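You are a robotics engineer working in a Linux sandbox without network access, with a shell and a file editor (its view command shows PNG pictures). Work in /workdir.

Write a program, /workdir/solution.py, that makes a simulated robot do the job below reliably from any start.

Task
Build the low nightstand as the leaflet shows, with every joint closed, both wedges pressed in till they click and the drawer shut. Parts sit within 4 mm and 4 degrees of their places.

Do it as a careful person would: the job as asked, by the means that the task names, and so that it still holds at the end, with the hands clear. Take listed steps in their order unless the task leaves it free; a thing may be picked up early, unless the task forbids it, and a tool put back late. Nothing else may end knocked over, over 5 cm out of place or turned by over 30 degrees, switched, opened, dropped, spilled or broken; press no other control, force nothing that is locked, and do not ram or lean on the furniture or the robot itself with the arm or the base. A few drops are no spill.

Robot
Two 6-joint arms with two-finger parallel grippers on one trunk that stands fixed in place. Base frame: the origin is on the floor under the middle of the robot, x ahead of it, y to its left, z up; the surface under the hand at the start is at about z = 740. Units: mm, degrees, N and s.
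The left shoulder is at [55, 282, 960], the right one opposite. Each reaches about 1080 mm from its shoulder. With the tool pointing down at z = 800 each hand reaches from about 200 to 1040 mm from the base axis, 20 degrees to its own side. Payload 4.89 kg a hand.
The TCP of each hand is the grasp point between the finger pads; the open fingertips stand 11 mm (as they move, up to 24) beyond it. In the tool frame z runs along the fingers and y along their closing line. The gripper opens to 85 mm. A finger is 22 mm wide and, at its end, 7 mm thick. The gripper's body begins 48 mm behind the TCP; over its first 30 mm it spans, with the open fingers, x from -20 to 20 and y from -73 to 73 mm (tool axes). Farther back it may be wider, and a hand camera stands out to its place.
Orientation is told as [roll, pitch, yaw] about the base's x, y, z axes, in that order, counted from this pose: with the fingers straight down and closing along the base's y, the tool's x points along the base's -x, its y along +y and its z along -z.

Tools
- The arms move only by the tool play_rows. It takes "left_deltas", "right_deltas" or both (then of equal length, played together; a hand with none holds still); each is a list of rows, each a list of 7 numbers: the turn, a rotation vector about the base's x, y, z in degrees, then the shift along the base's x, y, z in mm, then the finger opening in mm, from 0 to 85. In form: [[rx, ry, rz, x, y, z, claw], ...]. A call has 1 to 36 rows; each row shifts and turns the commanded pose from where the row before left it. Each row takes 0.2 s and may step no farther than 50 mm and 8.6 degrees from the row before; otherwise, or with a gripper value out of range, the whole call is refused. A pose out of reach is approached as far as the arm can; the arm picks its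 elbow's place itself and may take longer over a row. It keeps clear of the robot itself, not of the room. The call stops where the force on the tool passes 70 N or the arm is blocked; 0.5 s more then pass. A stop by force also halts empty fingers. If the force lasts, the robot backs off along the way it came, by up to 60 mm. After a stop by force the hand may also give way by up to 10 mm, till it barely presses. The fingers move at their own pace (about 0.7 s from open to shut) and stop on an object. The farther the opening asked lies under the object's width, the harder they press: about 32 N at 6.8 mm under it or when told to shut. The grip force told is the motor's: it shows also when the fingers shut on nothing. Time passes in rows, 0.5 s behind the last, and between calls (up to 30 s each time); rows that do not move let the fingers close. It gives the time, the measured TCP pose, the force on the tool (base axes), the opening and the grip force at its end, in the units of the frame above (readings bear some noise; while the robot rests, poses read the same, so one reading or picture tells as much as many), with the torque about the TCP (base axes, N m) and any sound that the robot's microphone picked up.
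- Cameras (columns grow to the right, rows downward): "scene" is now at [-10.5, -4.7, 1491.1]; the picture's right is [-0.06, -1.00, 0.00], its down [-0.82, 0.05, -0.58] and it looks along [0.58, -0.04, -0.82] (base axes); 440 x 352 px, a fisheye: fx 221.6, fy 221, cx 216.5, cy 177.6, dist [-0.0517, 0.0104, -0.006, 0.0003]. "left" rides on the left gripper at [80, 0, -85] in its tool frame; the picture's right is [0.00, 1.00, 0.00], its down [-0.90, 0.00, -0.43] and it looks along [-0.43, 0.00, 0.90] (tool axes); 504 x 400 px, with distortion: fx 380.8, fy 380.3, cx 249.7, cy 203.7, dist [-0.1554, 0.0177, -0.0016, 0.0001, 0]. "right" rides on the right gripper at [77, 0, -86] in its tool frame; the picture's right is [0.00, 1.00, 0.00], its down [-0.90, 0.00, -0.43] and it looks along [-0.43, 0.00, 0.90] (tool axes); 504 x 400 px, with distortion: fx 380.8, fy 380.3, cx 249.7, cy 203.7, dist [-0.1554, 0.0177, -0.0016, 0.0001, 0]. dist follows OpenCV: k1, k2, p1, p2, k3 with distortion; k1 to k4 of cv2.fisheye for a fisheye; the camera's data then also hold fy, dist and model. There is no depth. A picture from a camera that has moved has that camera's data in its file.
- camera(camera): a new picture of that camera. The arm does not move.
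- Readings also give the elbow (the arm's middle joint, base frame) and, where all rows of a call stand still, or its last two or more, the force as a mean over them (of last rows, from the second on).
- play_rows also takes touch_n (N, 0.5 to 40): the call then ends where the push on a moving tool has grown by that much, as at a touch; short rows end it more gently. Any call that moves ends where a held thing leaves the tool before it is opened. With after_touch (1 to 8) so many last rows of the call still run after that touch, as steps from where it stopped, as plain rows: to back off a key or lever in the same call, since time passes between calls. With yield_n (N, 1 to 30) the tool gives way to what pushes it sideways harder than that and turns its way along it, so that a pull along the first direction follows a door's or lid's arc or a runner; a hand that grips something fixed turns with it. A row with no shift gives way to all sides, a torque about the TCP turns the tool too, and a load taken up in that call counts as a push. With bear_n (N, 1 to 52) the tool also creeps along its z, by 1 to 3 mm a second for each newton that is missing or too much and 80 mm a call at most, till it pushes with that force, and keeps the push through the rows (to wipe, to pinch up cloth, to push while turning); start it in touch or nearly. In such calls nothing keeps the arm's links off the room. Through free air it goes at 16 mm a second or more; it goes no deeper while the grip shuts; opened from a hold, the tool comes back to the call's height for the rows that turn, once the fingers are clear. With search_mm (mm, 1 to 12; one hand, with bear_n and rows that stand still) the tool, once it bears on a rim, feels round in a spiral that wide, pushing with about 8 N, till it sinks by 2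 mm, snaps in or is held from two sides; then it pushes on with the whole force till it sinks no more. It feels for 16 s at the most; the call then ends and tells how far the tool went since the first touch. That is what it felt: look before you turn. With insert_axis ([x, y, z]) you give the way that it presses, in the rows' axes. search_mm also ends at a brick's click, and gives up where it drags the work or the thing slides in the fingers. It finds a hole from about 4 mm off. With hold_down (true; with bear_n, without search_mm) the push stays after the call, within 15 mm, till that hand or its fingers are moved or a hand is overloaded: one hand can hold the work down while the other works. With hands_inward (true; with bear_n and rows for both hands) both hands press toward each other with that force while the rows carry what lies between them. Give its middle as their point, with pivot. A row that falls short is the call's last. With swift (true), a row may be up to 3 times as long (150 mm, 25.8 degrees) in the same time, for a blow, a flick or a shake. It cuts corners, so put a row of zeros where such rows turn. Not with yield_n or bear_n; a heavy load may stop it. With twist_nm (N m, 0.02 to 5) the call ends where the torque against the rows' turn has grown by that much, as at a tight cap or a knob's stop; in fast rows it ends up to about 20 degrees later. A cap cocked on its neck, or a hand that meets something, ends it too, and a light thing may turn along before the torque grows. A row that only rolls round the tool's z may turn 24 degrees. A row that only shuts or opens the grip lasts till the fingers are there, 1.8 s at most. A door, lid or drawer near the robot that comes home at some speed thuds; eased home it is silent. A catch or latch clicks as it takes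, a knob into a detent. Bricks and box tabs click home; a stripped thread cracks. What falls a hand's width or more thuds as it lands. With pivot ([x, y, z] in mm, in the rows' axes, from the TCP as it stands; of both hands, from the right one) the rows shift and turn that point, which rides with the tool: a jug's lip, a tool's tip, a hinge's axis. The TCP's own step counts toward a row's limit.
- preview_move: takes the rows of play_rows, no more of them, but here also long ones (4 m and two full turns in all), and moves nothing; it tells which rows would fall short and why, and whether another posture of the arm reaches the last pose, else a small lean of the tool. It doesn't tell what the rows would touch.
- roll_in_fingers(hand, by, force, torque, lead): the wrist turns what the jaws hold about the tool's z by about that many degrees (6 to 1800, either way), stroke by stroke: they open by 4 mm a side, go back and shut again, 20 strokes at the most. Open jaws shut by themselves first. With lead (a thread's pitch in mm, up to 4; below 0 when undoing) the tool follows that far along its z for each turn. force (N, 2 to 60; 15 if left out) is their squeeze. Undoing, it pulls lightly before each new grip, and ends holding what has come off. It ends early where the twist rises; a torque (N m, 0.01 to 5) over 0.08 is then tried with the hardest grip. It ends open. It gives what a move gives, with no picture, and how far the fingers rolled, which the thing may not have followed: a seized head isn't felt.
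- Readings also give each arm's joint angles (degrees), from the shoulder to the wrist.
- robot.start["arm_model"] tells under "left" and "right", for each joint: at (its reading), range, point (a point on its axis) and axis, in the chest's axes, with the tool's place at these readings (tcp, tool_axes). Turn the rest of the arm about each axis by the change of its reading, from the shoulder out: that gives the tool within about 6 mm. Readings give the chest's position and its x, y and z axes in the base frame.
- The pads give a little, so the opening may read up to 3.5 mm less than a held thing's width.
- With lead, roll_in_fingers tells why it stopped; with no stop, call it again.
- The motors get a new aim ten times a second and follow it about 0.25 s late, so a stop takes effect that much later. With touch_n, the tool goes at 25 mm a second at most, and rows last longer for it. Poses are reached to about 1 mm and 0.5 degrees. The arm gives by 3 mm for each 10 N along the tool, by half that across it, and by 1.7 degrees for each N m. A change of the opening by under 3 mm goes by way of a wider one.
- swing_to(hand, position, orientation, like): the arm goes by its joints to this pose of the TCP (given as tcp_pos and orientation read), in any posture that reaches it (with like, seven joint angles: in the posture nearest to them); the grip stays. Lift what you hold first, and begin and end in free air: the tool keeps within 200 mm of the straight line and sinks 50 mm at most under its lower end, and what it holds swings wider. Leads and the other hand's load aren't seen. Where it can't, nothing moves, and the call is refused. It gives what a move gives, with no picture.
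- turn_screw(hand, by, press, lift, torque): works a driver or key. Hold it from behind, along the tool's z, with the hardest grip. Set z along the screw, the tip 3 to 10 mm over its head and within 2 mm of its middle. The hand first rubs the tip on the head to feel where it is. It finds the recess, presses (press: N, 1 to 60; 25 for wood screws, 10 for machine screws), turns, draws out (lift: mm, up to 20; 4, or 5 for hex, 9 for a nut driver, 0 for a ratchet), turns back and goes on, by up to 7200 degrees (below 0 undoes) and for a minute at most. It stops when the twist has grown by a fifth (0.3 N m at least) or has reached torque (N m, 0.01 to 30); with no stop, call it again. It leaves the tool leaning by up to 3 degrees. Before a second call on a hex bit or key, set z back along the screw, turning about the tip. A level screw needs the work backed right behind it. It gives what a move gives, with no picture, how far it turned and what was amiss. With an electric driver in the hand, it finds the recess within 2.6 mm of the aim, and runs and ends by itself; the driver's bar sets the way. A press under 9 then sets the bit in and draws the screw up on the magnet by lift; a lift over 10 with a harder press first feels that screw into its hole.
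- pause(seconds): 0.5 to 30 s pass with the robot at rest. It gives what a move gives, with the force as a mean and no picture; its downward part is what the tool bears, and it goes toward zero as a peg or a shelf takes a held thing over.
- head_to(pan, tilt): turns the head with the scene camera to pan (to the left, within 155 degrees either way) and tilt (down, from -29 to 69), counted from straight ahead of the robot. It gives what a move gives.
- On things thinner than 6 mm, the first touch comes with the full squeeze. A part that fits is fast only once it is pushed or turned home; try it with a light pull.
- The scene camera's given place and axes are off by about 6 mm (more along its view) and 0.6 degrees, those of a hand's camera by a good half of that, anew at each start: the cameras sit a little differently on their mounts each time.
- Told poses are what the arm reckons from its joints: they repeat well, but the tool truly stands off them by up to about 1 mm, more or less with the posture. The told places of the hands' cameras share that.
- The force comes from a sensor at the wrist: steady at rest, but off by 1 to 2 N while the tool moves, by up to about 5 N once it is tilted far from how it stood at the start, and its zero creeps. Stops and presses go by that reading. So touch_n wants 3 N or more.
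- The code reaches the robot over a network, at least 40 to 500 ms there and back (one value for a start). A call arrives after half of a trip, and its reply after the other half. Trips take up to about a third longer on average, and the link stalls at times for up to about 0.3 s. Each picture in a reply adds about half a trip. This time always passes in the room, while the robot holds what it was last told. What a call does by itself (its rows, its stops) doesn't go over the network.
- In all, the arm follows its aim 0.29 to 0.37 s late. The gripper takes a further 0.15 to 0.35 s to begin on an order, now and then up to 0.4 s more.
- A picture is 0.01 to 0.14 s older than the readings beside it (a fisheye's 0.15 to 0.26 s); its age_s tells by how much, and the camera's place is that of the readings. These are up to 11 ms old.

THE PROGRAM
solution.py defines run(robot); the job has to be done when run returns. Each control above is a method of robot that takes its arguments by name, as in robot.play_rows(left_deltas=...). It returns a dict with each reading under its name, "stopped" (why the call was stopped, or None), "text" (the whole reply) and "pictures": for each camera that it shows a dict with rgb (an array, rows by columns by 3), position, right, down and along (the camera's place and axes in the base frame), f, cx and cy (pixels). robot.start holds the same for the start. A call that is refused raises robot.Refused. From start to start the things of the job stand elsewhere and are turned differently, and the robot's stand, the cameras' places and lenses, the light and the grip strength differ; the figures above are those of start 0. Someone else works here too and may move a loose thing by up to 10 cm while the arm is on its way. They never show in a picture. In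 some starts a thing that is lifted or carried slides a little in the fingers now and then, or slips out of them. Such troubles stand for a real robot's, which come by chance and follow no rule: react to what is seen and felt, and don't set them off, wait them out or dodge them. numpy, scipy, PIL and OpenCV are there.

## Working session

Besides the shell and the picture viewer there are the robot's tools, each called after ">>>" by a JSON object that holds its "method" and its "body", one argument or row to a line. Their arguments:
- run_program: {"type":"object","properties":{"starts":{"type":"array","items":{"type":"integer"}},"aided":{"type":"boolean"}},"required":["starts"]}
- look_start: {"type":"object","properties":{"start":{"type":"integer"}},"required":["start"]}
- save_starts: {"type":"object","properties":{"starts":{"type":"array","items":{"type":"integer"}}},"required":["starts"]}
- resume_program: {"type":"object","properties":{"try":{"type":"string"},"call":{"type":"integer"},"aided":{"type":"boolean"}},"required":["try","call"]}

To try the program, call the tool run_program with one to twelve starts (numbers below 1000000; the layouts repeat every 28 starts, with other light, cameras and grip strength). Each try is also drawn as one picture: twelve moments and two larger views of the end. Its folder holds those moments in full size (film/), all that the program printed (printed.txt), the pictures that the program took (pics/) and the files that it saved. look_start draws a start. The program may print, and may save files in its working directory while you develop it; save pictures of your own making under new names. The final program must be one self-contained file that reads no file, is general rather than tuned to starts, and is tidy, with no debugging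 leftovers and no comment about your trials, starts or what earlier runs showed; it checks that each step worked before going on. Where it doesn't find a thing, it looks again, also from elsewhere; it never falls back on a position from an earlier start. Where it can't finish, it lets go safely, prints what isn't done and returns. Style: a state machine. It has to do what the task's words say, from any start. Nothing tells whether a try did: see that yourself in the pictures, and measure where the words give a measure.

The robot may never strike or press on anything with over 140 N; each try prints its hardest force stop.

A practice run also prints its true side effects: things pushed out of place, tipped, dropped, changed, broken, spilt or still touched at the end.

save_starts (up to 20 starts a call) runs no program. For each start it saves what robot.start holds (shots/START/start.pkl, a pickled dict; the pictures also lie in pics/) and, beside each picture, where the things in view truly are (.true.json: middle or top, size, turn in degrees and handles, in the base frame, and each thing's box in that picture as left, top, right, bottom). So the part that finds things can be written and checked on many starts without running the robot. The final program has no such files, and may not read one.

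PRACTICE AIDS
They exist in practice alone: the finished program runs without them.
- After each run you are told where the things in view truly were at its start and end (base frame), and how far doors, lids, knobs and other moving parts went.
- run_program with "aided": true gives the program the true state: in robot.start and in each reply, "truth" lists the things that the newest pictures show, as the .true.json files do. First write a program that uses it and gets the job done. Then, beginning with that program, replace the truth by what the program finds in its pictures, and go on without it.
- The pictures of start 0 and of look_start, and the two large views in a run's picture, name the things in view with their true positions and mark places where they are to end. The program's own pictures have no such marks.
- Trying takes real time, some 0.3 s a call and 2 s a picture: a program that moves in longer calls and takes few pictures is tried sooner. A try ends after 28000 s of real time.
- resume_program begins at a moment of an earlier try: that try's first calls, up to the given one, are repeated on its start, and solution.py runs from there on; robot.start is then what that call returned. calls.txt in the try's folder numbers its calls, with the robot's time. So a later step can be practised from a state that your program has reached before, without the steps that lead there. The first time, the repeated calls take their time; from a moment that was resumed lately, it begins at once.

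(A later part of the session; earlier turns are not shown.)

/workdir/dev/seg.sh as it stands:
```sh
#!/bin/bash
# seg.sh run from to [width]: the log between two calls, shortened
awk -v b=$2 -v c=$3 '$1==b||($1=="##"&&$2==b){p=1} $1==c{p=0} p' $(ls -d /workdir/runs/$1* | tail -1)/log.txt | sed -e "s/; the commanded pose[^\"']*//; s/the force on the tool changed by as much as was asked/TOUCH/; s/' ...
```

```bash
cd /workdir && dev/seg.sh 035_start3 189 226; echo; dev/seg.sh 035_start9 183 222
```

```text
   FIT back board 1 n=140 share=0.91 moved [-0.  -0.2 -1.3  0.   1.   0.2] mine-true [0.3 -2.7 1.4] tilt 60
   STEP JOIN hand 1 w 8.0 cover 0.38 [ -0.   0. 101.] [-0.    0.02 -1.  ] station None None 1.2s
## 189 JOIN lowest back board
190  Rx31 d=[58.1 -416.1 259.1] c=0 -> [826.7 -421.3 1187.4] [0.0 -1.2 4.1] F[0.0 0.3 -0.8] M[-0.01 0.03 -0.03] w=8.0 g=37.8 
   FIT back board 1 n=139 share=0.93 moved [-0.   0.1 -1.5 -0.1 -0.3 -0.1] mine-true [-3.7 -0.4 2.0] tilt 1
192  Lx18 d=[287.6 -628.0 28.6] c=34 -> [786.6 -246.3 1159.3] [0.0 -52.5 -77.6] F[-1.5 -2.1 0.9] M[0.22 -0.11 0.24] w=34.0 g=0.0 
194  Lx5 d=[-82.0 -41.7 -0.1] c=34 -> [705.1 -288.3 1159.6] [0.2 -52.6 -47.9] F[-0.2 -2.6 0.6] M[0.25 0.05 0.26] w=34.0 g=0.0 
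   FIT back board 3 n=348 share=0.83 moved [-0.6  0.3  1.1 -0.2 -0.9 -0.2] mine-true [-2.5 -0.1 0.9] tilt 1
   FIT back board 3 n=344 share=0.83 moved [-1.2 -0.3  0.3  0.   0.   0.1] mine-true [-0.5 -0.5 0.6] tilt 1
   ALL back board 3 n=347 share=0.82 moved [-2.1 -0.6  0.6  0.   0.   0. ] mine-true [-0.4 -0.6 0.4] tilt 1
   ALL post 3 n=347 share=0.86 moved [ 1.1 -1.  -0.2 -0.1  0.3 -0.4] mine-true [-0.7 -1.3 0.8] tilt 0
   ALL post 3 n=548 share=0.84 moved [-0.4  1.6 -0.6 -0.   0.   1.4] mine-true [0.4 -1.0 0.8] tilt 0
196  Lx18 d=[-205.5 669.8 -29.6] c=34 -> [499.5 381.7 1129.3] [-0.1 -0.1 -0.1] F[-0.1 0.3 0.5] M[-0.02 -0.01 0.0] w=34.0 g=0.0 
197 T8} Rx10 d=[-8.5 58.6 -18.4] c=0 -> [818.6 -362.6 1168.9] [-38.4 -3.1 4.8] F[-1.4 -0.6 -1.4] M[0.19 -0.16 0.12] w=8.0 g=37.5 
198 T8} Rx15 d=[1.5 0.4 -38.1] c=0 -> [820.3 -362.6 1130.5] [-38.1 -0.6 4.8] F[-1.3 -0.1 -1.0] M[0.15 -0.16 0.09] w=8.0 g=38.4 
199 T4} Rx9 d=[-0.2 0.4 -10.7] c=0 -> [820.3 -362.5 1126.1] [-38.2 -0.2 4.8] F[-1.2 0.1 -0.4] M[0.09 -0.21 0.07] w=8.0 g=38.2 [" 7 : TOUCH's line as far along as the tool got"]
200 T14} Rx20 d=[4.5 -59.2 11.5] c=0 -> [824.7 -421.2 1137.4] [-0.1 -0.2 4.4] F[-0.3 0.7 -1.0] M[-0.02 -0.05 -0.02] w=8.0 g=37.4 
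201 T8} Rx36 d=[0.0 0.0 -143.3] c=0 -> [824.0 -421.2 993.7] [-0.2 -0.1 4.4] F[-0.1 -0.3 -1.1] M[0.12 -0.03 -0.04] w=8.0 g=37.4 
202 T8} Rx29 d=[0.0 0.0 -115.5] c=0 -> [824.4 -421.2 879.3] [-0.2 -0.3 4.4] F[1.1 0.0 1.6] M[-0.02 0.01 0.0] w=8.0 g=38.2 
203  Rx1 d=[0.0 0.0 0.0] c=34 -> [824.3 -421.5 877.8] [-0.2 0.2 4.4] F[0.1 0.1 0.0] M[0.01 0.02 -0.01] w=34.4 g=0.0 
204  Rx6 d=[0.2 0.2 66.0] c=34 -> [824.1 -421.3 944.0] [-0.2 0.2 4.4] F[0.0 0.1 0.1] M[0.0 0.01 -0.02] w=34.4 g=0.1 
## 204 CHECK lowest back board
206  Rx19 d=[2.7 -28.3 23.2] c=34 -> [826.7 -450.1 967.1] [-0.2 7.4 89.8] F[0.0 0.1 -0.3] M[0.03 0.0 -0.01] w=34.4 g=0.0 
208  Rx8 d=[0.2 -38.7 -110.2] c=34 -> [826.8 -489.0 857.4] [0.2 -32.6 89.6] F[-0.5 0.2 0.7] M[-0.08 -0.06 -0.07] w=34.4 g=0.1 
   FIT back board 3 n=587 share=0.69 moved [-0.5  5.3  0.   0.   0.2  0. ] mine-true [5.0 -0.1 -0.2] tilt 0
   FIT back board 3 n=348 share=0.68 moved [ 0.2  1.8 -0.8  0.1 -0.5 -0. ] mine-true [6.6 -0.1 -1.5] tilt 0
   FIT post 3 n=353 share=0.73 moved [-0.1  0.1  0.   0.  -0.  -0.1] mine-true [0.6 -0.3 0.8] tilt 0
   FIT back board 3 n=347 share=0.78 moved [-0.3 -1.7 -0.  -0.1  0.2 -0. ] mine-true [4.9 -0.1 -1.5] tilt 0
   FIT post 3 n=347 share=0.73 moved [-0.2  0.1 -0.   0.1 -0.1 -0.1] mine-true [0.8 -0.2 0.9] tilt 0
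   ALL back board 3 n=347 share=0.78 moved [-0.  -0.1 -1.4 -0.  -0.4 -0. ] mine-true [4.9 -0.0 -1.6] tilt 0
   ALL post 3 n=263 share=0.83 moved [-1.5  0.3 -0.2 -0.3  0.1  0.9] mine-true [-0.5 0.3 0.5] tilt 0
   ALL post 3 n=347 share=0.73 moved [-0.8 -0.5  0.3 -0.3 -0.  -0.4] mine-true [0.8 -0.3 1.1] tilt 0
!! TROUBLE 209 CHECK the lowest back board does not sit as it should
## 209 FIND lowest back board
   STEP PICK_UP hand 1 w 8.0 cover 0.31 [  0.  24. 102.] [-0. -0. -1.] station None None 1.5s
## 209 PICK_UP lowest back board
210  Rx20 d=[28.9 70.3 86.1] c=34 -> [856.1 -418.2 943.0] [-0.5 0.3 4.4] F[0.2 -0.5 -0.2] M[0.12 0.03 -0.02] w=34.4 g=0.0 
   FIT back board 1 n=137 share=0.62 moved [ 0.  -0.4  0.   0.   0.  -0.1] mine-true [4.9 -0.5 -1.6] tilt 0
212 T12} Rx9 d=[0.0 -1.1 -64.9] c=34 -> [856.3 -419.2 878.7] [-0.4 -0.1 4.4] F[0.4 0.3 0.4] M[-0.02 0.03 -0.02] w=34.4 g=0.1 
213  Rx1 d=[0.0 0.0 0.0] c=0 -> [856.3 -419.3 878.3] [0.1 -0.1 4.4] F[-0.2 0.5 0.1] M[-0.01 -0.05 -0.03] w=8.0 g=38.1 
214  Rx5 d=[0.0 0.0 40.0] c=0 -> [855.9 -419.2 918.3] [0.1 -0.2 4.4] F[0.2 0.0 -1.9] M[0.04 0.0 -0.02] w=8.0 g=37.6 
   FIT back board 1 n=140 share=0.87 moved [ 0.  -0.3 -0.6  0.2  1.3  0.3] mine-true [3.7 -0.4 -0.5] tilt 0
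216  Lx18 d=[285.9 -598.7 -190.7] c=34 -> [784.8 -217.5 938.5] [-0.2 -52.4 -77.6] F[-1.2 -2.3 1.0] M[0.28 -0.09 0.22] w=34.0 g=0.0 
   FIT back board 2 n=238 share=0.84 moved [-5.1 -0.5 -0.5  0.2  0.1  0.2] mine-true [9.4 -0.3 -1.0] tilt 0
   STEP JOIN hand 1 w 8.0 cover 0.31 [ -0.  19. 102.] [-0.  0. -1.] station None None 1.1s
## 217 JOIN lowest back board
218  Lx18 d=[-285.1 598.6 191.6] c=34 -> [499.7 381.8 1130.4] [0.3 -0.2 0.1] F[0.7 -0.1 1.0] M[0.03 0.07 0.0] w=34.0 g=0.2 
219  Rx36 d=[-22.9 -9.3 259.4] c=0 -> [832.2 -427.7 1178.3] [4.1 2.8 -131.8] F[0.3 0.2 -0.9] M[0.02 0.07 -0.02] w=8.0 g=38.1 
220  Rx15 d=[-24.5 5.1 9.4] c=0 -> [808.0 -422.9 1186.9] [0.0 -0.3 -175.4] F[0.3 -0.1 -1.3] M[0.06 0.09 -0.03] w=8.0 g=37.7 
   FIT back board 1 n=134 share=0.90 moved [-71.2  -0.    8.3  -0.1  -1.4  -0. ] mine-true [-97.5 -8.7 -9.4] tilt 7
222  Lx18 d=[185.5 -647.3 76.8] c=34 -> [686.0 -265.8 1207.3] [0.0 -52.6 -47.8] F[-0.5 -2.6 0.8] M[0.26 0.05 0.29] w=34.0 g=0.0 
   FIT back board 2 n=227 share=0.81 moved [19.8  0.1  2.  -0.   7.2  0. ] mine-true [0.2 -1.3 -0.2] tilt 7
224  Lx5 d=[101.5 135.6 -25.0] c=34 -> [787.5 -129.3 1183.2] [0.0 -52.6 -76.2] F[-1.1 -2.6 0.6] M[0.24 -0.12 0.21] w=34.0 g=0.1 
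   FIT back board 3 n=376 share=0.83 moved [-0.1  0.4  0.4 -0.   0.   0.1] mine-true [0.5 -1.1 -0.6] tilt 7
   FIT post 3 n=345 share=0.18 moved [-6.7  0.6 -0.1  0.2  1.   0.5] mine-true [-102.6 95.4 -34.5] tilt 7
   FIT post 3 n=425 share=0.15 moved [-0.1  0.3 -0.2 -0.1 -0.   0. ] mine-true [163.8 108.1 -34.2] tilt 7
   FIT post 3 n=326 share=0.18 moved [-0.7  0.   0.1 -0.1  0.2 -0.1] mine-true [-102.8 97.2 -34.3] tilt 7
   FIT post 3 n=426 share=0.15 moved [ 0.1  0.2 -0.1 -0.1  0.  -0. ] mine-true [163.7 107.9 -34.4] tilt 7
   ALL back board 3 n=377 share=0.82 moved [-1.9  0.3  0.1 -0.   0.1 -0. ] mine-true [-1.3 -1.5 -0.6] tilt 7
   ALL post 3 n=377 share=0.19 moved [ 0.  0.  0.  0.  0. -0.] mine-true [-102.5 88.3 -34.5] tilt 7
   ALL post 3 n=426 share=0.14 moved [-0.  -0.4 -0.4 -0.4 -0.1  0.2] mine-true [163.4 107.7 -34.3] tilt 7
!! TROUBLE 225 JOIN the post is not where it was
## 225 FIND lowest back board

   FIT back board 1 n=84 share=0.98 moved [ 0.  -0.2  0.8  0.   0.3  0.1] mine-true [-1.0 -2.6 0.0] tilt 89
   STEP JOIN hand 1 w 8.0 cover 0.31 [  0. -48. 103.] [ 0.   -0.01 -1.  ] station None None 1.2s
## 183 JOIN lowest back board
184  Rx31 d=[-99.1 -438.2 174.7] c=0 -> [777.3 -425.1 1189.1] [-0.1 -0.4 -174.4] F[0.4 0.3 -2.1] M[-0.02 0.13 0.02] w=8.0 g=28.7 
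   FIT back board 1 n=84 share=0.93 moved [ 0.  -0.2  0.1  0.  -0.6  0.1] mine-true [-4.0 0.2 1.1] tilt 0
186  Lx17 d=[158.1 -618.5 147.6] c=34 -> [657.7 -236.7 1277.4] [0.2 -32.5 -47.8] F[0.1 -0.5 0.1] M[0.14 0.0 -0.04] w=34.3 g=0.1 
188  Lx6 d=[126.7 -7.2 -120.3] c=34 -> [784.3 -243.7 1156.9] [0.1 -52.4 -77.7] F[-0.6 -0.4 1.2] M[0.29 -0.05 0.0] w=34.3 g=0.0 
   FIT back board 3 n=296 share=0.75 moved [ 1.4 -0.1  1.6 -0.4  1.1 -0. ] mine-true [-1.4 0.2 1.1] tilt 0
   FIT back board 3 n=293 share=0.76 moved [ 0.  -0.   0.1 -0.2  0.  -0. ] mine-true [-1.2 -0.8 0.7] tilt 0
   ALL back board 3 n=294 share=0.77 moved [ 0.3  0.6  0.5 -0.7  0.1 -0. ] mine-true [-1.0 -0.8 0.6] tilt 0
   ALL post 3 n=458 share=0.78 moved [-1.1 -0.3 -0.  -0.1  0.  -0.7] mine-true [-1.6 -0.3 1.1] tilt 0
   ALL post 3 n=458 share=0.78 moved [-0.8  1.5 -0.5 -0.1  0.   1.2] mine-true [-0.4 -1.2 0.8] tilt 0
190  Lx18 d=[-284.4 625.0 -26.9] c=34 -> [499.7 381.5 1130.6] [-0.4 0.0 -0.2] F[-0.1 -0.7 -0.2] M[0.13 0.0 0.0] w=34.3 g=0.1 
191 T8} Rx11 d=[3.9 -62.0 -19.1] c=0 -> [780.9 -486.7 1170.3] [-38.8 2.4 -174.1] F[-1.2 -0.7 -1.6] M[0.09 -0.01 -0.14] w=8.0 g=28.2 
192 T8} Rx15 d=[2.0 0.1 -35.9] c=0 -> [783.1 -486.5 1134.0] [-39.4 -0.4 -173.7] F[-1.2 -1.6 -2.2] M[0.23 0.0 -0.14] w=8.0 g=29.0 
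193 T4} Rx9 d=[-0.2 -0.2 -10.6] c=0 -> [782.9 -487.2 1126.0] [-39.3 -0.6 -173.8] F[-1.6 -1.2 -2.3] M[0.24 -0.08 -0.21] w=8.0 g=28.5 [" 9 : TOUCH's line as far along as the tool got"]
194 T14} Rx20 d=[-6.1 62.4 12.4] c=0 -> [777.2 -424.6 1138.3] [-1.1 -0.9 -174.3] F[0.4 -1.0 -1.4] M[0.08 0.1 0.0] w=8.0 g=28.2 
195 T8} Rx36 d=[-0.0 0.0 -143.7] c=0 -> [776.9 -424.7 994.1] [-1.2 -0.9 -174.2] F[-0.1 -0.2 -1.8] M[0.1 0.05 0.02] w=8.0 g=28.7 
196 T8} Rx28 d=[-0.0 0.0 -111.8] c=0 -> [776.9 -424.3 882.5] [-1.2 -0.8 -174.2] F[0.2 -0.2 -0.8] M[0.06 0.03 -0.01] w=8.0 g=28.3 
197  Rx1 d=[0.0 0.0 0.0] c=34 -> [776.9 -424.3 882.5] [-1.2 -0.8 -174.2] F[0.2 -0.6 0.3] M[0.11 0.01 0.01] w=34.3 g=0.1 
198  Rx6 d=[1.1 -1.3 66.0] c=34 -> [777.7 -425.6 948.4] [-1.2 -0.8 -174.2] F[0.0 -0.6 -1.1] M[0.11 -0.01 -0.02] w=34.3 g=0.0 
## 198 CHECK lowest back board
200  Rx36 d=[51.4 -78.7 -51.4] c=34 -> [830.2 -504.6 896.9] [18.3 -3.8 1.2] F[-0.2 -1.3 -0.6] M[0.23 0.0 0.0] w=34.3 g=0.0 
201  Rx14 d=[-3.5 17.9 -39.6] c=34 -> [826.4 -486.1 857.1] [0.1 -32.6 90.3] F[-0.8 -0.8 0.4] M[0.08 -0.03 -0.07] w=34.3 g=0.0 
203  Rx33 d=[-0.6 94.1 110.3] c=34 -> [825.6 -391.7 967.3] [0.2 7.5 -90.1] F[-0.7 -0.7 -0.8] M[0.12 -0.1 -0.02] w=34.3 g=0.1 
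   FIT back board 3 n=532 share=0.90 moved [-1.6  4.8  0.4 -0.1 -0.4  0. ] mine-true [3.1 0.5 0.4] tilt 0
   ALL back board 3 n=519 share=0.90 moved [ 0.2  0.  -0.6  0.   0.   0. ] mine-true [3.1 0.3 -0.2] tilt 0
   ALL post 3 n=591 share=0.84 moved [-0.7 -0.3 -0.1  0.2  0.2  0.7] mine-true [-1.9 0.3 1.1] tilt 0
   ALL post 3 n=309 share=0.87 moved [-0.1 -0.1  0.3 -0.4  0.4 -0.4] mine-true [-0.5 -1.1 1.1] tilt 0
!! TROUBLE 204 CHECK the lowest back board does not sit as it should
## 204 FIND lowest back board
   STEP PICK_UP hand 1 w 8.0 cover 0.31 [  0.   0. 102.] [-0. -0. -1.] station None None 1.3s
## 204 PICK_UP lowest back board
205  Rx19 d=[4.7 -25.6 -22.2] c=34 -> [830.2 -417.7 945.3] [-0.4 0.2 5.7] F[-0.2 -0.2 -0.5] M[0.06 -0.03 -0.01] w=34.3 g=0.1 
   FIT back board 1 n=160 share=0.90 moved [ 0.1 -0.8  0.   0.   0.  -0. ] mine-true [3.2 -0.5 -0.2] tilt 0
207 T12} Rx9 d=[0.5 -0.5 -66.0] c=34 -> [831.6 -418.4 879.8] [-0.4 0.3 5.6] F[-0.3 -0.7 -0.8] M[0.13 -0.06 0.02] w=34.3 g=0.2 
208  Rx1 d=[0.0 0.0 0.0] c=0 -> [831.6 -418.4 879.8] [-0.4 0.2 5.7] F[-1.2 0.1 -0.9] M[0.07 -0.18 0.06] w=8.0 g=28.9 
209  Rx5 d=[0.0 0.0 40.0] c=0 -> [831.1 -418.6 919.6] [-0.4 0.2 5.7] F[0.6 -0.3 -1.6] M[0.07 0.09 0.0] w=8.0 g=28.8 
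   FIT back board 1 n=84 share=0.91 moved [ 0.  -0.3 -0.3  0.  -0.5  0.1] mine-true [3.1 -0.1 0.2] tilt 0
211  Lx16 d=[270.2 -534.7 -60.1] c=34 -> [770.3 -153.9 1070.5] [-0.1 -32.5 -77.5] F[-0.2 -0.5 0.8] M[0.19 -0.01 -0.04] w=34.3 g=0.0 
   FIT back board 2 n=168 share=0.81 moved [-0.4 -0.2  0.8  0.5 -0.   0.2] mine-true [3.1 -0.8 -1.1] tilt 0
   STEP JOIN hand 1 w 8.0 cover 0.31 [ -0.   1. 103.] [-0.01 -0.   -1.  ] station None None 1.1s
## 212 JOIN lowest back board
213  Lx16 d=[-270.6 535.1 59.5] c=34 -> [499.4 381.1 1130.0] [0.0 -0.2 0.1] F[0.1 -0.5 -0.3] M[0.1 0.02 -0.01] w=34.3 g=0.1 
214  Rx27 d=[-4.3 -1.0 269.4] c=0 -> [826.7 -419.5 1188.6] [0.5 0.1 5.3] F[0.1 -0.1 -2.0] M[0.02 -0.02 0.01] w=8.0 g=29.1 
   FIT back board 1 n=86 share=0.83 moved [-0.  -0.1  0.2  0.  -3.2 -0.1] mine-true [12.3 1.9 0.8] tilt 7
216  Lx18 d=[184.6 -646.0 78.2] c=34 -> [684.3 -263.9 1208.8] [0.3 -52.5 -47.7] F[0.0 -0.2 0.9] M[0.2 0.04 -0.07] w=34.3 g=0.0 
   FIT back board 2 n=261 share=0.69 moved [ 4.  -0.1  2.2  0.4  7.6  0.2] mine-true [-0.4 0.0 -0.9] tilt 7
218  Lx5 d=[88.6 18.4 -52.9] c=34 -> [773.1 -246.0 1155.5] [-0.3 -52.5 -78.4] F[-0.7 -0.9 1.4] M[0.35 -0.06 0.01] w=34.3 g=0.1 
220  Lx6 d=[-127.5 8.9 120.6] c=34 -> [645.9 -236.5 1276.2] [-0.1 -32.6 -48.5] F[0.4 -0.9 0.4] M[0.22 0.05 -0.03] w=34.3 g=0.1 
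   FIT back board 4 n=461 share=0.69 moved [-0.4 -0.3  0.1  0.7 -0.1 -0.1] mine-true [0.2 -0.8 -1.1] tilt 7
   FIT back board 4 n=530 share=0.72 moved [ 0.   0.1  0.   0.1 -0.  -0. ] mine-true [0.3 -0.9 -0.7] tilt 7
   FIT post 4 n=508 share=0.20 moved [ 1.   0.2 -0.5 -0.1  0.1  0.2] mine-true [-35.3 45.8 0.4] tilt 0
   FIT post 4 n=696 share=0.29 moved [-0.7 -0.5  0.   0.   0.   0.6] mine-true [-38.1 64.3 0.9] tilt 0
   FIT back board 4 n=529 share=0.73 moved [ 0.1  0.   0.  -0.  -0.  -0. ] mine-true [0.3 -0.9 -0.7] tilt 7
   FIT post 4 n=509 share=0.21 moved [ 0.7 -0.1  0.1 -0.1  0.1  0.2] mine-true [-35.1 44.0 0.1] tilt 0
   FIT post 4 n=686 share=0.31 moved [-1.4 -4.4 -0.3 -0.   0.7  0.2] mine-true [-42.5 65.4 0.6] tilt 0
   ALL back board 4 n=530 share=0.72 moved [-0.3  0.2 -0.5  0.4 -0.  -0. ] mine-true [0.5 -0.8 -0.5] tilt 7
   ALL post 4 n=513 share=0.15 moved [-0.  0.  0. -0.  0.  0.] mine-true [-36.9 48.3 1.1] tilt 0
   ALL post 4 n=682 share=0.31 moved [-3.4 -6.3 -0.7 -0.3  1.3  2.2] mine-true [-43.1 65.7 0.4] tilt 0
!! TROUBLE 221 JOIN the post is not where it was
```

```bash
cd /workdir && for s in 0 2 3 5 7 8 9 10 11 12 13 14; do grep -h "CHECKED" runs/035_start$s/log.txt | sed "s/^ *CHECKED/$s/"; done | sed 's/, / /g' | awk '{k=$2" "$3; if ($3=="back") k="board"; if ($3=="side") k="arm"; if ($3=="post"||$3=="wedge") k=$3; print k"|"$0}' | sort -s -t'|' -k1,1 | cut -d'|' -f2 | cut -c1-130
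```

```text
0 left side arm CHOOSE [[-0.5 0.3 0.1]] [-4.   0.5  0.9 -0.1 -0.8  0. ]
0 right side arm CHOOSE [[-0.1 0.1 0.2]] [-3.   0.4  0.6  0.3 -0.8 -0. ]
2 left side arm CHOOSE [[0.2 0.0 0.3]] [-2.7  0.7 -0.2  0.3 -0.7  0.2]
7 left side arm CHOOSE [[-0.4 0.4 -0.1]] [-2.4 -0.7  0.4  0.7 -1.  -0.1]
7 right side arm CHOOSE [[-0.0 0.1 0.2]] [-2.7 -1.   0.4  0.3 -0.9 -0.2]
10 left side arm CHOOSE [[0.2 0.3 0.4]] [-2.3  1.   0.8  0.5 -1.  -0. ]
10 right side arm CHOOSE [[-0.2 0.3 0.3]] [-2.8  0.1  0.6  0.5 -1.  -0.1]
14 left side arm CHOOSE [[0.2 0.3 0.4]] [-3.3  0.3  0.4  0.2 -0.7  0.2]
14 right side arm CHOOSE [[-0.2 -0.0 0.2]] [-3.  -0.4  0.6  0.3 -0.8 -0. ]
0 lowest back board CHOOSE [[1.0 0.8 -1.1] [0.5 0.8 -0.8]] [ 0.   1.2 -1.4  0.1 -0.4  0. ]
0 middle back board CHOOSE [[-1.8 3.2 0.4] [-2.2 3.2 0.3]] [-2.6  3.7 -0.  -0.   1.5  0. ]
0 top back board CHOOSE [[-0.2 0.3 -1.3] [-0.7 0.3 -1.0]] [-0.8  0.7 -1.3  0.1  0.1  0.1]
2 lowest back board CHOOSE [[0.0 0.3 1.0] [0.9 0.3 0.1]] [ 0.9  0.5  0.4 -0.2 -0.7 -0. ]
2 middle back board CHOOSE [[-3.2 1.6 -0.4] [-3.3 1.6 -1.2]] [-3.8  2.  -1.1 -0.2  2.   0.1]
2 top back board CHOOSE [[-0.3 -0.3 -1.2] [-0.7 -0.3 -1.9]] [-0.8  0.3 -1.5 -0.2  0.2  0.1]
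7 lowest back board CHOOSE [[0.0 1.4 -0.8] [0.5 1.4 1.2]] [ 1.3  0.7  0.   0.5 -0.2 -0. ]
7 middle back board CHOOSE [[1.3 3.1 -0.6] [1.8 3.1 0.0]] [ 2.   1.9 -0.9  0.1 -0.9 -0.1]
7 top back board CHOOSE [[-0.9 0.9 -1.3] [-0.8 0.9 -0.9]] [-0.4  1.  -1.4  0.1  0.3  0. ]
10 lowest back board CHOOSE [[0.0 -0.7 -0.4] [0.1 -0.7 0.0]] [ 0.4 -0.7 -0.3  0.1 -0.5 -0. ]
10 middle back board CHOOSE [[-1.1 3.1 -0.3] [-1.1 3.1 -0.5]] [-0.7  3.  -1.4 -0.   0.8  0. ]
10 top back board CHOOSE [[1.2 1.4 -1.2] [0.2 1.4 -1.9]] [ 1.   0.6 -1.7 -0.2 -0.4  0.3]
11 lowest back board CHOOSE [[-0.8 -0.3 -0.7] [-1.7 -0.3 -0.1]] [-2.  -0.2 -0.8  0.1  0.7  0.2]
14 lowest back board CHOOSE [[-0.0 1.2 0.9] [-0.0 1.2 -0.1]] [-0.7  1.   0.5 -0.2 -0.3 -0. ]
14 middle back board CHOOSE [[-1.3 0.8 -0.1] [-1.0 0.8 -0.8]] [-1.5  1.  -0.6 -0.2  0.4 -0. ]
14 top back board CHOOSE [[-0.7 -0.3 -1.3] [-0.2 -0.3 -2.0]] [-1.  -0.2 -1.4 -0.2  0.4 -0.2]
0 drawer CHOOSE [[-0.3 1.1 -0.2] [-0.1 1.1 -0.2]] [-3.6  1.3 -4.3  0.  -1.2  0. ]
7 drawer CHOOSE [[-0.2 -0.5 0.5] [-0.0 -0.5 0.4]] [-3.4 -0.2 -3.4 -0.  -1.1 -0.1]
10 drawer CHOOSE [[-0.1 -1.1 0.9] [0.1 -1.1 0.0]] [-3.3 -1.7 -3.7 -0.2 -1.3 -0.1]
0 drawer PRESS [[-24.9 1.3 -0.2] [-24.0 1.3 -0.2]] [-27.7   2.1  -4.4  -0.   -1.3  -0.2]
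7 drawer PRESS [[-24.0 -1.0 0.3] [-22.9 -1.0 0.4]] [-26.7  -0.2  -4.3   0.   -1.4  -0.3]
10 drawer PRESS [[-23.4 -1.5 0.6] [-24.3 -1.5 0.2]] [-27.   -3.3  -4.3  -0.1  -1.4   0.1]
0 right post CHOOSE [[0.2 -0.0 0.3]] [ 0.2 -0.   0.3  0.  -0.  -0.4]
0 left post CHOOSE [[0.2 -0.3 0.5]] [-0.1  0.4  0.5 -0.2  0.1 -0.9]
2 right post CHOOSE [[0.4 0.1 -0.0]] [ 0.5  0.1 -0.   0.1  0.2 -0.6]
2 left post CHOOSE [[0.3 -0.1 0.3]] [-0.3  0.   0.3  0.  -0.1 -1. ]
3 right post CHOOSE [[0.2 -0.3 0.3]] [ 0.2 -0.3  0.3 -0.  -0.  -1.6]
3 left post CHOOSE [[0.4 -0.2 0.5]] [-0.3  0.2  0.5 -0.   0.1 -1.1]
5 right post RECOVER [[0.3 -0.6 0.9]] [ 0.4 -0.7  0.9  0.2  0.2 -1.4]
5 right post CHOOSE [[0.1 -0.3 0.7]] [ 0.3 -0.5  0.7  0.4  0.3 -1.4]
5 left post CHOOSE [[-0.4 -0.6 1.2]] [ 0.5  0.7  1.2 -0.2  0.1 -1. ]
7 right post CHOOSE [[0.3 -0.1 0.4]] [ 0.2 -0.   0.4 -0.1 -0.1 -0.5]
7 left post CHOOSE [[0.8 -0.3 0.4]] [-0.7  0.3  0.4  0.   0.1 -0.8]
8 right post RECOVER [[3.6 -3.8 -2.9]] [ 3.6 -4.  -2.9  0.2  0.1 -0.4]
8 right post RECOVER [[5.3 -2.1 -3.9]] [ 5.3 -2.3 -3.9  0.2  0.  -1. ]
9 right post CHOOSE [[0.5 0.1 0.2]] [ 0.5  0.1  0.2  0.   0.  -0.3]
9 left post CHOOSE [[0.5 -0.0 0.4]] [-0.4  0.   0.4 -0.   0.1 -0.6]
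10 right post CHOOSE [[0.4 0.3 0.4]] [ 0.4  0.3  0.4 -0.1  0.1 -0.5]
10 left post CHOOSE [[0.5 -0.3 0.4]] [-0.5  0.2  0.4  0.1  0.  -0.7]
11 right post CHOOSE [[0.3 0.1 0.3]] [ 0.4  0.1  0.3 -0.   0.1 -0.5]
11 left post CHOOSE [[0.3 -0.1 0.5]] [-0.2  0.1  0.5 -0.   0.1 -0.7]
12 right post CHOOSE [[0.4 0.0 0.2]] [ 0.4  0.   0.2  0.   0.  -0.2]
12 left post CHOOSE [[0.4 0.1 0.5]] [-0.3 -0.   0.5 -0.1  0.1 -0.5]
13 right post CHOOSE [[0.6 -0.0 0.5]] [ 0.6  0.   0.5 -0.1 -0.1 -1. ]
13 left post CHOOSE [[0.4 -0.3 0.5]] [-0.4  0.2  0.5  0.1  0.  -0.6]
14 right post CHOOSE [[0.3 0.2 0.3]] [ 0.3  0.1  0.3  0.1  0.  -0.5]
14 left post CHOOSE [[0.1 0.1 0.5]] [-0.1 -0.   0.5 -0.1  0.  -0.6]
0 top panel CHOOSE [[0.4 0.3 -0.2] [0.3 0.3 0.1]] [-3.8  1.3 -1.6  0.1 -1.1  0.1]
7 top panel CHOOSE [[-1.0 -0.1 0.3] [-0.9 -0.1 0.2]] [-4.6 -1.1 -1.1 -0.  -1.   0. ]
10 top panel CHOOSE [[-1.4 0.8 0.8] [-1.9 0.8 -0.1]] [-5.3 -0.  -1.6 -0.2 -1.1  0.1]
0 left wedge PRESS [[-0.6 0.3 1.6]] [-4.7  1.1  2.  -0.1  0.7  0.5]
0 left wedge CHOOSE [[0.0 0.0 0.1]] [-4.1  0.8  0.3 -0.4 -0.4  0.1]
0 right wedge PRESS [[0.8 -0.7 1.6]] [-2.7 -0.   2.4 -0.5 -1.1  0.3]
0 right wedge CHOOSE [[0.8 0.0 0.4]] [-2.8  0.7  0.8  0.5 -1.2 -0.1]
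7 left wedge PRESS [[-0.2 -0.6 1.6]] [-3.5 -1.   2.3 -0.2 -0.6 -0.4]
7 left wedge CHOOSE [[0.4 -0.9 0.1]] [-2.9 -1.3  1.  -1.2 -0.6 -0.8]
7 right wedge PRESS [[-0.3 -0.7 1.6]] [-4.2 -1.   2.  -0.4 -0.1 -0.1]
7 right wedge CHOOSE [[0.2 -0.7 0.4]] [-3.2 -1.6  0.6 -0.6 -0.4 -1. ]
10 left wedge PRESS [[0.8 -0.7 1.5]] [-1.9 -0.4  1.7 -0.7 -2.3  0.8]
10 left wedge CHOOSE [[0.1 -0.5 0.4]] [-2.8 -1.1  0.6 -0.5 -0.2  0.4]
10 right wedge PRESS [[0.7 0.1 1.5]] [-2.4 -0.3  2.  -0.4 -1.9 -0.4]
10 right wedge CHOOSE [[-0.2 -0.9 0.4]] [-3.3 -1.1  0.7 -1.3  0.2  0.8]
14 left wedge PRESS [[-0.5 -0.4 1.6]] [-4.7  0.2  1.9 -0.2  0.  -0.4]
14 left wedge CHOOSE [[-0.1 -0.2 -0.1]] [-5.   1.  -0.3 -0.3 -0.5 -1.2]
```

```bash
cd /workdir && cat src/f_finding.py src/e_bench.py
```

```text
# ---------------------------------------------------------------------------
# Finding the parts
# ---------------------------------------------------------------------------
OVERVIEWS = {   # where the hand cameras look: target, distance, elevation, azimuth
    "left": [((850, -60, 760), 360, 45, -20), ((880, 50, 770), 430, 55, -65), ((900, 150, 790), 430, 65, -10),
             ((900, 200, 800), 420, 40, -20), ((880, 380, 780), 400, 55, 65), ((920, 400, 780), 450, 65, 0)],
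    "right": [((940, -110, 760), 450, 62, 15), ((900, -200, 760), 380, 55, 70), ((920, -350, 760), 430, 70, 0),
              ((920, -560, 760), 450, 68, 0), ((900, -480, 760), 380, 55, -70), ((920, -380, 760), 360, 35, -10)]}
UNSEEN = Shape([(700, 1200, -740, 553, TABLE_Z, 850), (770, 1030, 130, 370, TABLE_Z, 985)])
MIDDLE_ZONE, RIGHT_ZONE, LEFT_ZONE = ((880, -100), 190), ((930, -470), 240), ((910, 270), 240)
KIT = [   # name, shape, how it is laid out, how high above the table, and where it is looked for first
    ("wedge block", WEDGE_BLOCK, np.eye(3), 0, MIDDLE_ZONE),
    ("left side arm", LEFT_ARM, turn(Y * 90) @ turn(Z * -90), 0, RIGHT_ZONE),
    ("right side arm", RIGHT_ARM, turn(Y * 90) @ turn(Z * 90), 0, RIGHT_ZONE),
    *[("post", POST, turn(Y * -90) @ turn(Z * 180), 0, RIGHT_ZONE)] * 2,
    ("top panel", PANEL, turn(X * 90) @ turn(Z * -90), 6, LEFT_ZONE),
    ("drawer", DRAWER, turn(Z * -90), 0, LEFT_ZONE),
    *[("back board", BOARD, turn(Z * 90), 6, LEFT_ZONE)] * 3]
WEDGE_SLOTS = shift(0, 30, 8), shift(0, -30, 8)
SOME_YAWS, ALL_YAWS = np.arange(-40, 41, 2), np.arange(0, 360, 3)


class Lost(Trouble):
    """A thing is not where it was thought to be."""

    def __init__(self, thing):
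        super().__init__(thing)
        self.thing = thing

    def __str__(self):
        return f"the {self.thing.name} is not where it was"


def looking_at(hand, target, distance, elevation, azimuth):
    """The tool pose from which the hand's camera looks at the target."""
    tool = tool_at((0, 0, 0), 64.5 - elevation, azimuth)
    camera = tool @ hand.mount
    return moved(tool, np.array(target) - distance * camera[:3, 2] - camera[:3, 3])


def vantages(hand, target, distances, elevations=(12, 32, 52, 72)):
    """Free tool poses from which the hand's camera looks at the target."""
    outward = np.degrees(np.arctan2(*(target - hand.arm.shoulder * hand.arm.mirror)[1::-1]))
    tools = np.array([looking_at(hand, target, distance, elevation, outward + azimuth)
                      for distance in distances for elevation in elevations for azimuth in range(-90, 91, 30)])
    return tools[hand.space().tool_clearance(tools) >= SAFE_GAP]


def look_into(question, hands, good_enough, most, distances=(210, 300, 420)):
    """Takes views from where they tell most, till the question's doubt is small enough or they add little."""
    views = []
    choices = [(hand, tool) for hand in hands if not hand.load for tool in vantages(hand, question.points.mean(0), distances)]
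    while choices and len(views) < most and question.doubt() > good_enough:
        doubts = np.array([question.doubt(hand.view_from(tool)) for hand, tool in choices])
        best = int(np.argmin(doubts * [1 + gap(tool, hand.pose)[0] / 5000 for hand, tool in choices]))
        if doubts[best] > 0.9 * question.doubt():
            break
        hand, tool = choices.pop(best)
        try:
            if hand.other in hands:
                hand.other.park()
            hand.travel(tool)
        except NoWay:
            continue
        views.append(hand.look())
        question.add(views[-1])
    return views


def confirm(views, thing, spread, guesses=(), enough=1.0):
    """Fits a thing to the views, which must show it."""
    before, held = thing.pose, isinstance(thing.carrier, Hand)
    count, share = refit(views, thing, spread, views[0].hand.bench.things, guesses, enough)
    if share < SHOWN and count >= FEW_POINTS or count < FEW_POINTS and not held:
        thing.pose = before
        raise Lost(thing)


def is_level(thing):
    """Whether a thing lies on a level surface."""
    heights = thing.corners[:, 2]
    return np.sum(heights < heights.min() + 0.7) >= 4


def confirm_all(views, spreads):
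    """Fits several things to the views together; those that then show poorly are sought one by one.
    A part that is built in may show poorly if the base and all that it carries show well enough."""
    bench, before = views[0].hand.bench, {thing: thing.local for thing in spreads}
    fit(views, spreads, bench.things, (6, 4, 3, 2, 1.5))
    for _ in range(2):
        doubtful = [thing for thing in spreads if not shows(views, [thing], bench.things, WELL_SHOWN)]
        if not doubtful:
            return
        for thing in doubtful:
            refit([view.settled() for view in views], thing, spreads[thing], bench.things, [thing.pose @ inv(thing.local) @ before[thing]])
        fit(views, spreads, bench.things, (3, 2, 1.5, 1.5))
    for thing in doubtful:
        if not shows(views, [thing], bench.things):
            thing.local = before[thing]
            if thing.carrier is not bench.base or not shows(views, whole(bench.base, bench.things), bench.things):
                raise Lost(thing)


def shows(views, members, things, least=SHOWN):
    """Whether the views show so large a share of the members' edges, or else cannot tell."""
    count, share = support(views, members, things)
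    return share >= least or count < FEW_POINTS


def recognise(views, thing, others, zone, rests, yaws, least=SHOWN):
    """Searches the views for a thing that lies within the zone (middle, reach) in one of the ways (rotation,
    height of the surface). Gives it the best pose found, and tells whether that shows well enough."""
    shape, (middle, reach) = thing.shape, zone
    grid = np.array([(middle[0] + x * reach, middle[1] + y * reach, TABLE_Z) for x in (-0.7, 0, 0.7) for y in (-0.7, 0, 0.7)])
    views = [view for view in views if view.sees(grid, []).sum() > 2]
    if not views:
        return False
    plan = Plan(views, middle, reach + norm(shape.high - shape.low) / 2 + 4, others)
    best, before = (0.0, None), thing.pose
    members = whole(thing, views[0].hand.bench.things)
    for rotation, surface in rests:
        for _, pose in plan.candidates(shape, rotation, surface, yaws, 4):
            thing.pose = pose
            fit(views, {thing: RESTING}, others + members, (5, 3, 2, 1.5))
            count, share = support(views, members, others + members)
            if share > least and count * (share - 0.45) > best[0] and not intrudes(thing, others):
                best = count * (share - 0.45), thing.pose
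    thing.pose = before if best[1] is None else best[1]
    return best[1] is not None


def overview(bench):
    views = []
    for hand in [hand for hand in bench.hands if not hand.load]:
        for aim in OVERVIEWS[hand.side]:
            try:
                hand.travel(looking_at(hand, *aim), 85)
            except NoWay:
                continue
            views.append(hand.look())
        hand.park()
    return views


def survey(bench):
    """Looks over the table, finds the kit on it, and learns from the base how the cameras sit."""
    bench.things = [Thing("unseen things", UNSEEN, np.eye(4))]
    views = overview(bench)
    bench.base = base = Thing("base", BASE, np.eye(4))
    views.sort(key=lambda view: norm(view.project(np.array([*MIDDLE_ZONE[0], TABLE_Z]))[0] - view.centre))
    if not any(recognise([view], base, [], MIDDLE_ZONE, [(np.eye(3), TABLE_Z)], SOME_YAWS) for view in views[:4]):
        raise Trouble("the base is not to be seen")
    things = [base]
    fit([view for view in views if view.sees(base.middle[None], [])[0]], {base: RESTING}, things, (12, 9, 6, 4, 3, 2), True)
    fit(views, {}, [], (1,))
    for name, shape, rotation, height, zone in KIT:
        thing = Thing(name, shape, np.eye(4))
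        if not (recognise(views, thing, things, zone, [(rotation, TABLE_Z + height)], SOME_YAWS)
                or recognise_anywhere(views, thing, things)):
            raise Trouble(f"a {name} is not to be seen")
        things.append(thing)
    block, panel = [next(thing for thing in things if thing.shape is shape) for shape in (WEDGE_BLOCK, PANEL)]
    things += [Thing("wedge", WEDGE, block.pose @ slot) for slot in WEDGE_SLOTS]
    things.append(Thing("rack", RACK, shift(*panel.middle[:2], TABLE_Z) @ spin(Z, heading(panel.pose @ spin(Z, 90)))
                        @ shift(y=-PANEL_SLOT)))
    fit(views, dict.fromkeys(things, RESTING), things, calibrate=True)
    bench.things = things


def ways_to_lie(thing, others, zone):
    """The (rotation, surface) ways in which a thing may lie within the zone."""
    if thing.shape is BASE:
        return [(np.eye(3), TABLE_Z)]
    surfaces = [TABLE_Z] + [TABLE_Z + BASE.high[2] for other in others if other.shape is BASE
                            and norm(other.middle[:2] - zone[0]) < zone[1] + 150]
    return [(rotation, surface) for rotation, _ in thing.shape.rests for surface in surfaces]


def recognise_anywhere(views, thing, others):
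    zones = [((x, y), 170) for x in (850, 1100) for y in range(-580, 500, 330)]
    return any(recognise(views, thing, others, zone, ways_to_lie(thing, others, zone), ALL_YAWS) for zone in zones)


def look_around(bench, zone, others, count, taken=()):
    """Further views of a zone of the table, from as different sides as can be."""
    (x, y), reach = zone
    steps = np.linspace(-reach, reach, 7)
    grid = np.array([(x + dx, y + dy, TABLE_Z + 15) for dx in steps for dy in steps])
    screens, views = [(thing.shape, thing.pose) for thing in others], list(taken)
    choices = [(hand, tool, hand.view_from(tool)) for hand in bench.hands if not hand.load
               for tool in vantages(hand, np.array([x, y, TABLE_Z]), (340, 440), (40, 58, 76))]
    seen = {view: view.sees(grid, screens) for view in views + [choice[2] for choice in choices]}

    def gain(choice):
        unlike = min([norm(choice[2].pose[:3, 2] - view.pose[:3, 2]) for view in views] + [0.6])
        return (seen[choice[2]] / (1 + sum(seen[view] for view in views))).sum() * (0.3 + unlike)

    while choices and len(views) < len(taken) + count:
        hand, tool, _ = choices.pop(int(np.argmax([gain(choice) for choice in choices])))
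        try:
            hand.other.park()
            hand.travel(tool, 85)
        except NoWay:
            continue
        views.append(hand.look())
        seen[views[-1]] = views[-1].sees(grid, screens)
    return views


@contextlib.contextmanager
def keeping_off(bench, members, zone, top):
    """Takes for an obstacle, in place of some things, the whole zone in which they may be."""
    ((x, y), reach), known = zone, bench.things
    unseen = Shape([(x - reach, x + reach, y - reach, y + reach, TABLE_Z, top)])
    bench.things = [thing for thing in known if thing not in members] + [Thing("unseen things", unseen, np.eye(4))]
    try:
        yield
    finally:
        bench.things = known


def find_again(bench, thing, reach):
    """Looks for a thing about where it was last, and then all over the table."""
    members, spot, size = whole(thing, bench.things), thing.middle[:2], norm(thing.shape.high - thing.shape.low) / 2
    others, zone = [other for other in bench.things if other not in members], (spot, reach)
    rested = thing.pose = thing.pose if thing.rested is None else thing.rested
    lowest, top = thing.corners[:, 2].min(), max(member.corners[:, 2].max() for member in members) + 10
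    with keeping_off(bench, members, (spot, reach + size), top):
        views = look_around(bench, (spot, reach + size / 2), others, 3)
    count, share = refit(views, thing, RESTING if is_level(thing) else ASKEW, bench.things) if views else (0, 0)
    if count < 3 * FEW_POINTS or share < WELL_SHOWN:
        thing.pose = rested
        if not recognise(views, thing, others, zone, [(rested[:3, :3], lowest)], SOME_YAWS, FAIRLY_SHOWN):
            with keeping_off(bench, members, (spot, reach + size), top):
                views = look_around(bench, (spot, reach + size), others, 2, views)
            if not (recognise(views, thing, others, zone, ways_to_lie(thing, others, zone), ALL_YAWS)
                    or recognise_anywhere(views + overview(bench), thing, others)):
                raise Lost(thing)
    thing.rested = None


def find_in_hand(hand):
    """Looks for a part that may have swung round between the pads."""
    part, pivot = hand.load, pivot_of(hand.load)
    question = Question({part: UNSURE}, hand.bench.things, pivot[None, :3, 3])
    views = look_into(question, [hand.other], 0, 2, (450, 600)) + [hand.look()]
    confirm(views, part, HELD, [pivot @ spin(Y, angle) @ inv(pivot) @ part.pose for angle in range(10, 360, 10)])


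def survey_base(bench, spread):
    """Finds the base and its posts from two sides."""
    base = bench.base
    posts = [thing for thing in bench.things if thing.carrier is base and thing.shape is POST]
    views = look_into(Question({base: spread}, bench.things, base.corners), bench.hands, 0, 2, (380, 470))
    if not views:
        raise Lost(base)
    confirm(views, base, spread)
    fit(views, {base: SETTLED, **dict.fromkeys(posts, SEATED)}, bench.things)


class Bench:
    """The robot's hands and what is known of the things before them."""

    def __init__(self, robot):
        self.robot = robot
        self.left, self.right = self.hands = Hand(self, "left"), Hand(self, "right")
        self.furniture = [Thing("table", TABLE, np.eye(4)), Thing("backdrop", BACKDROP, np.eye(4))]
        self.things, self.base = [], None
        self.attempt, self.failed = None, []   # (hand, pose) at the start of the latest piece of work, and of failed ones
        self.clicks = 0

    def call(self, control, **arguments):
        try:
            reply = getattr(self.robot, control)(**arguments)
        except self.robot.Refused as refusal:
            raise Trouble(f"{control} was refused: {refusal}") from refusal
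        self.clicks += bool(re.search("heard.*(click|snap)", reply["text"]))
        if "left_tcp_pos" in reply:
            for hand in self.hands:
                hand.read(reply)
        return reply

    def solids(self, without=()):
        return Solids.joined([Solids.of(thing.shape, thing.pose)
                              for thing in self.furniture + self.things if thing not in without])

    def loose(self, shape=None):
        """The parts that are not yet built in."""
        return [thing for thing in self.things if thing.shape not in (BASE, RACK, WEDGE_BLOCK)
                and thing.carrier is not self.base and shape in (None, thing.shape)]
```

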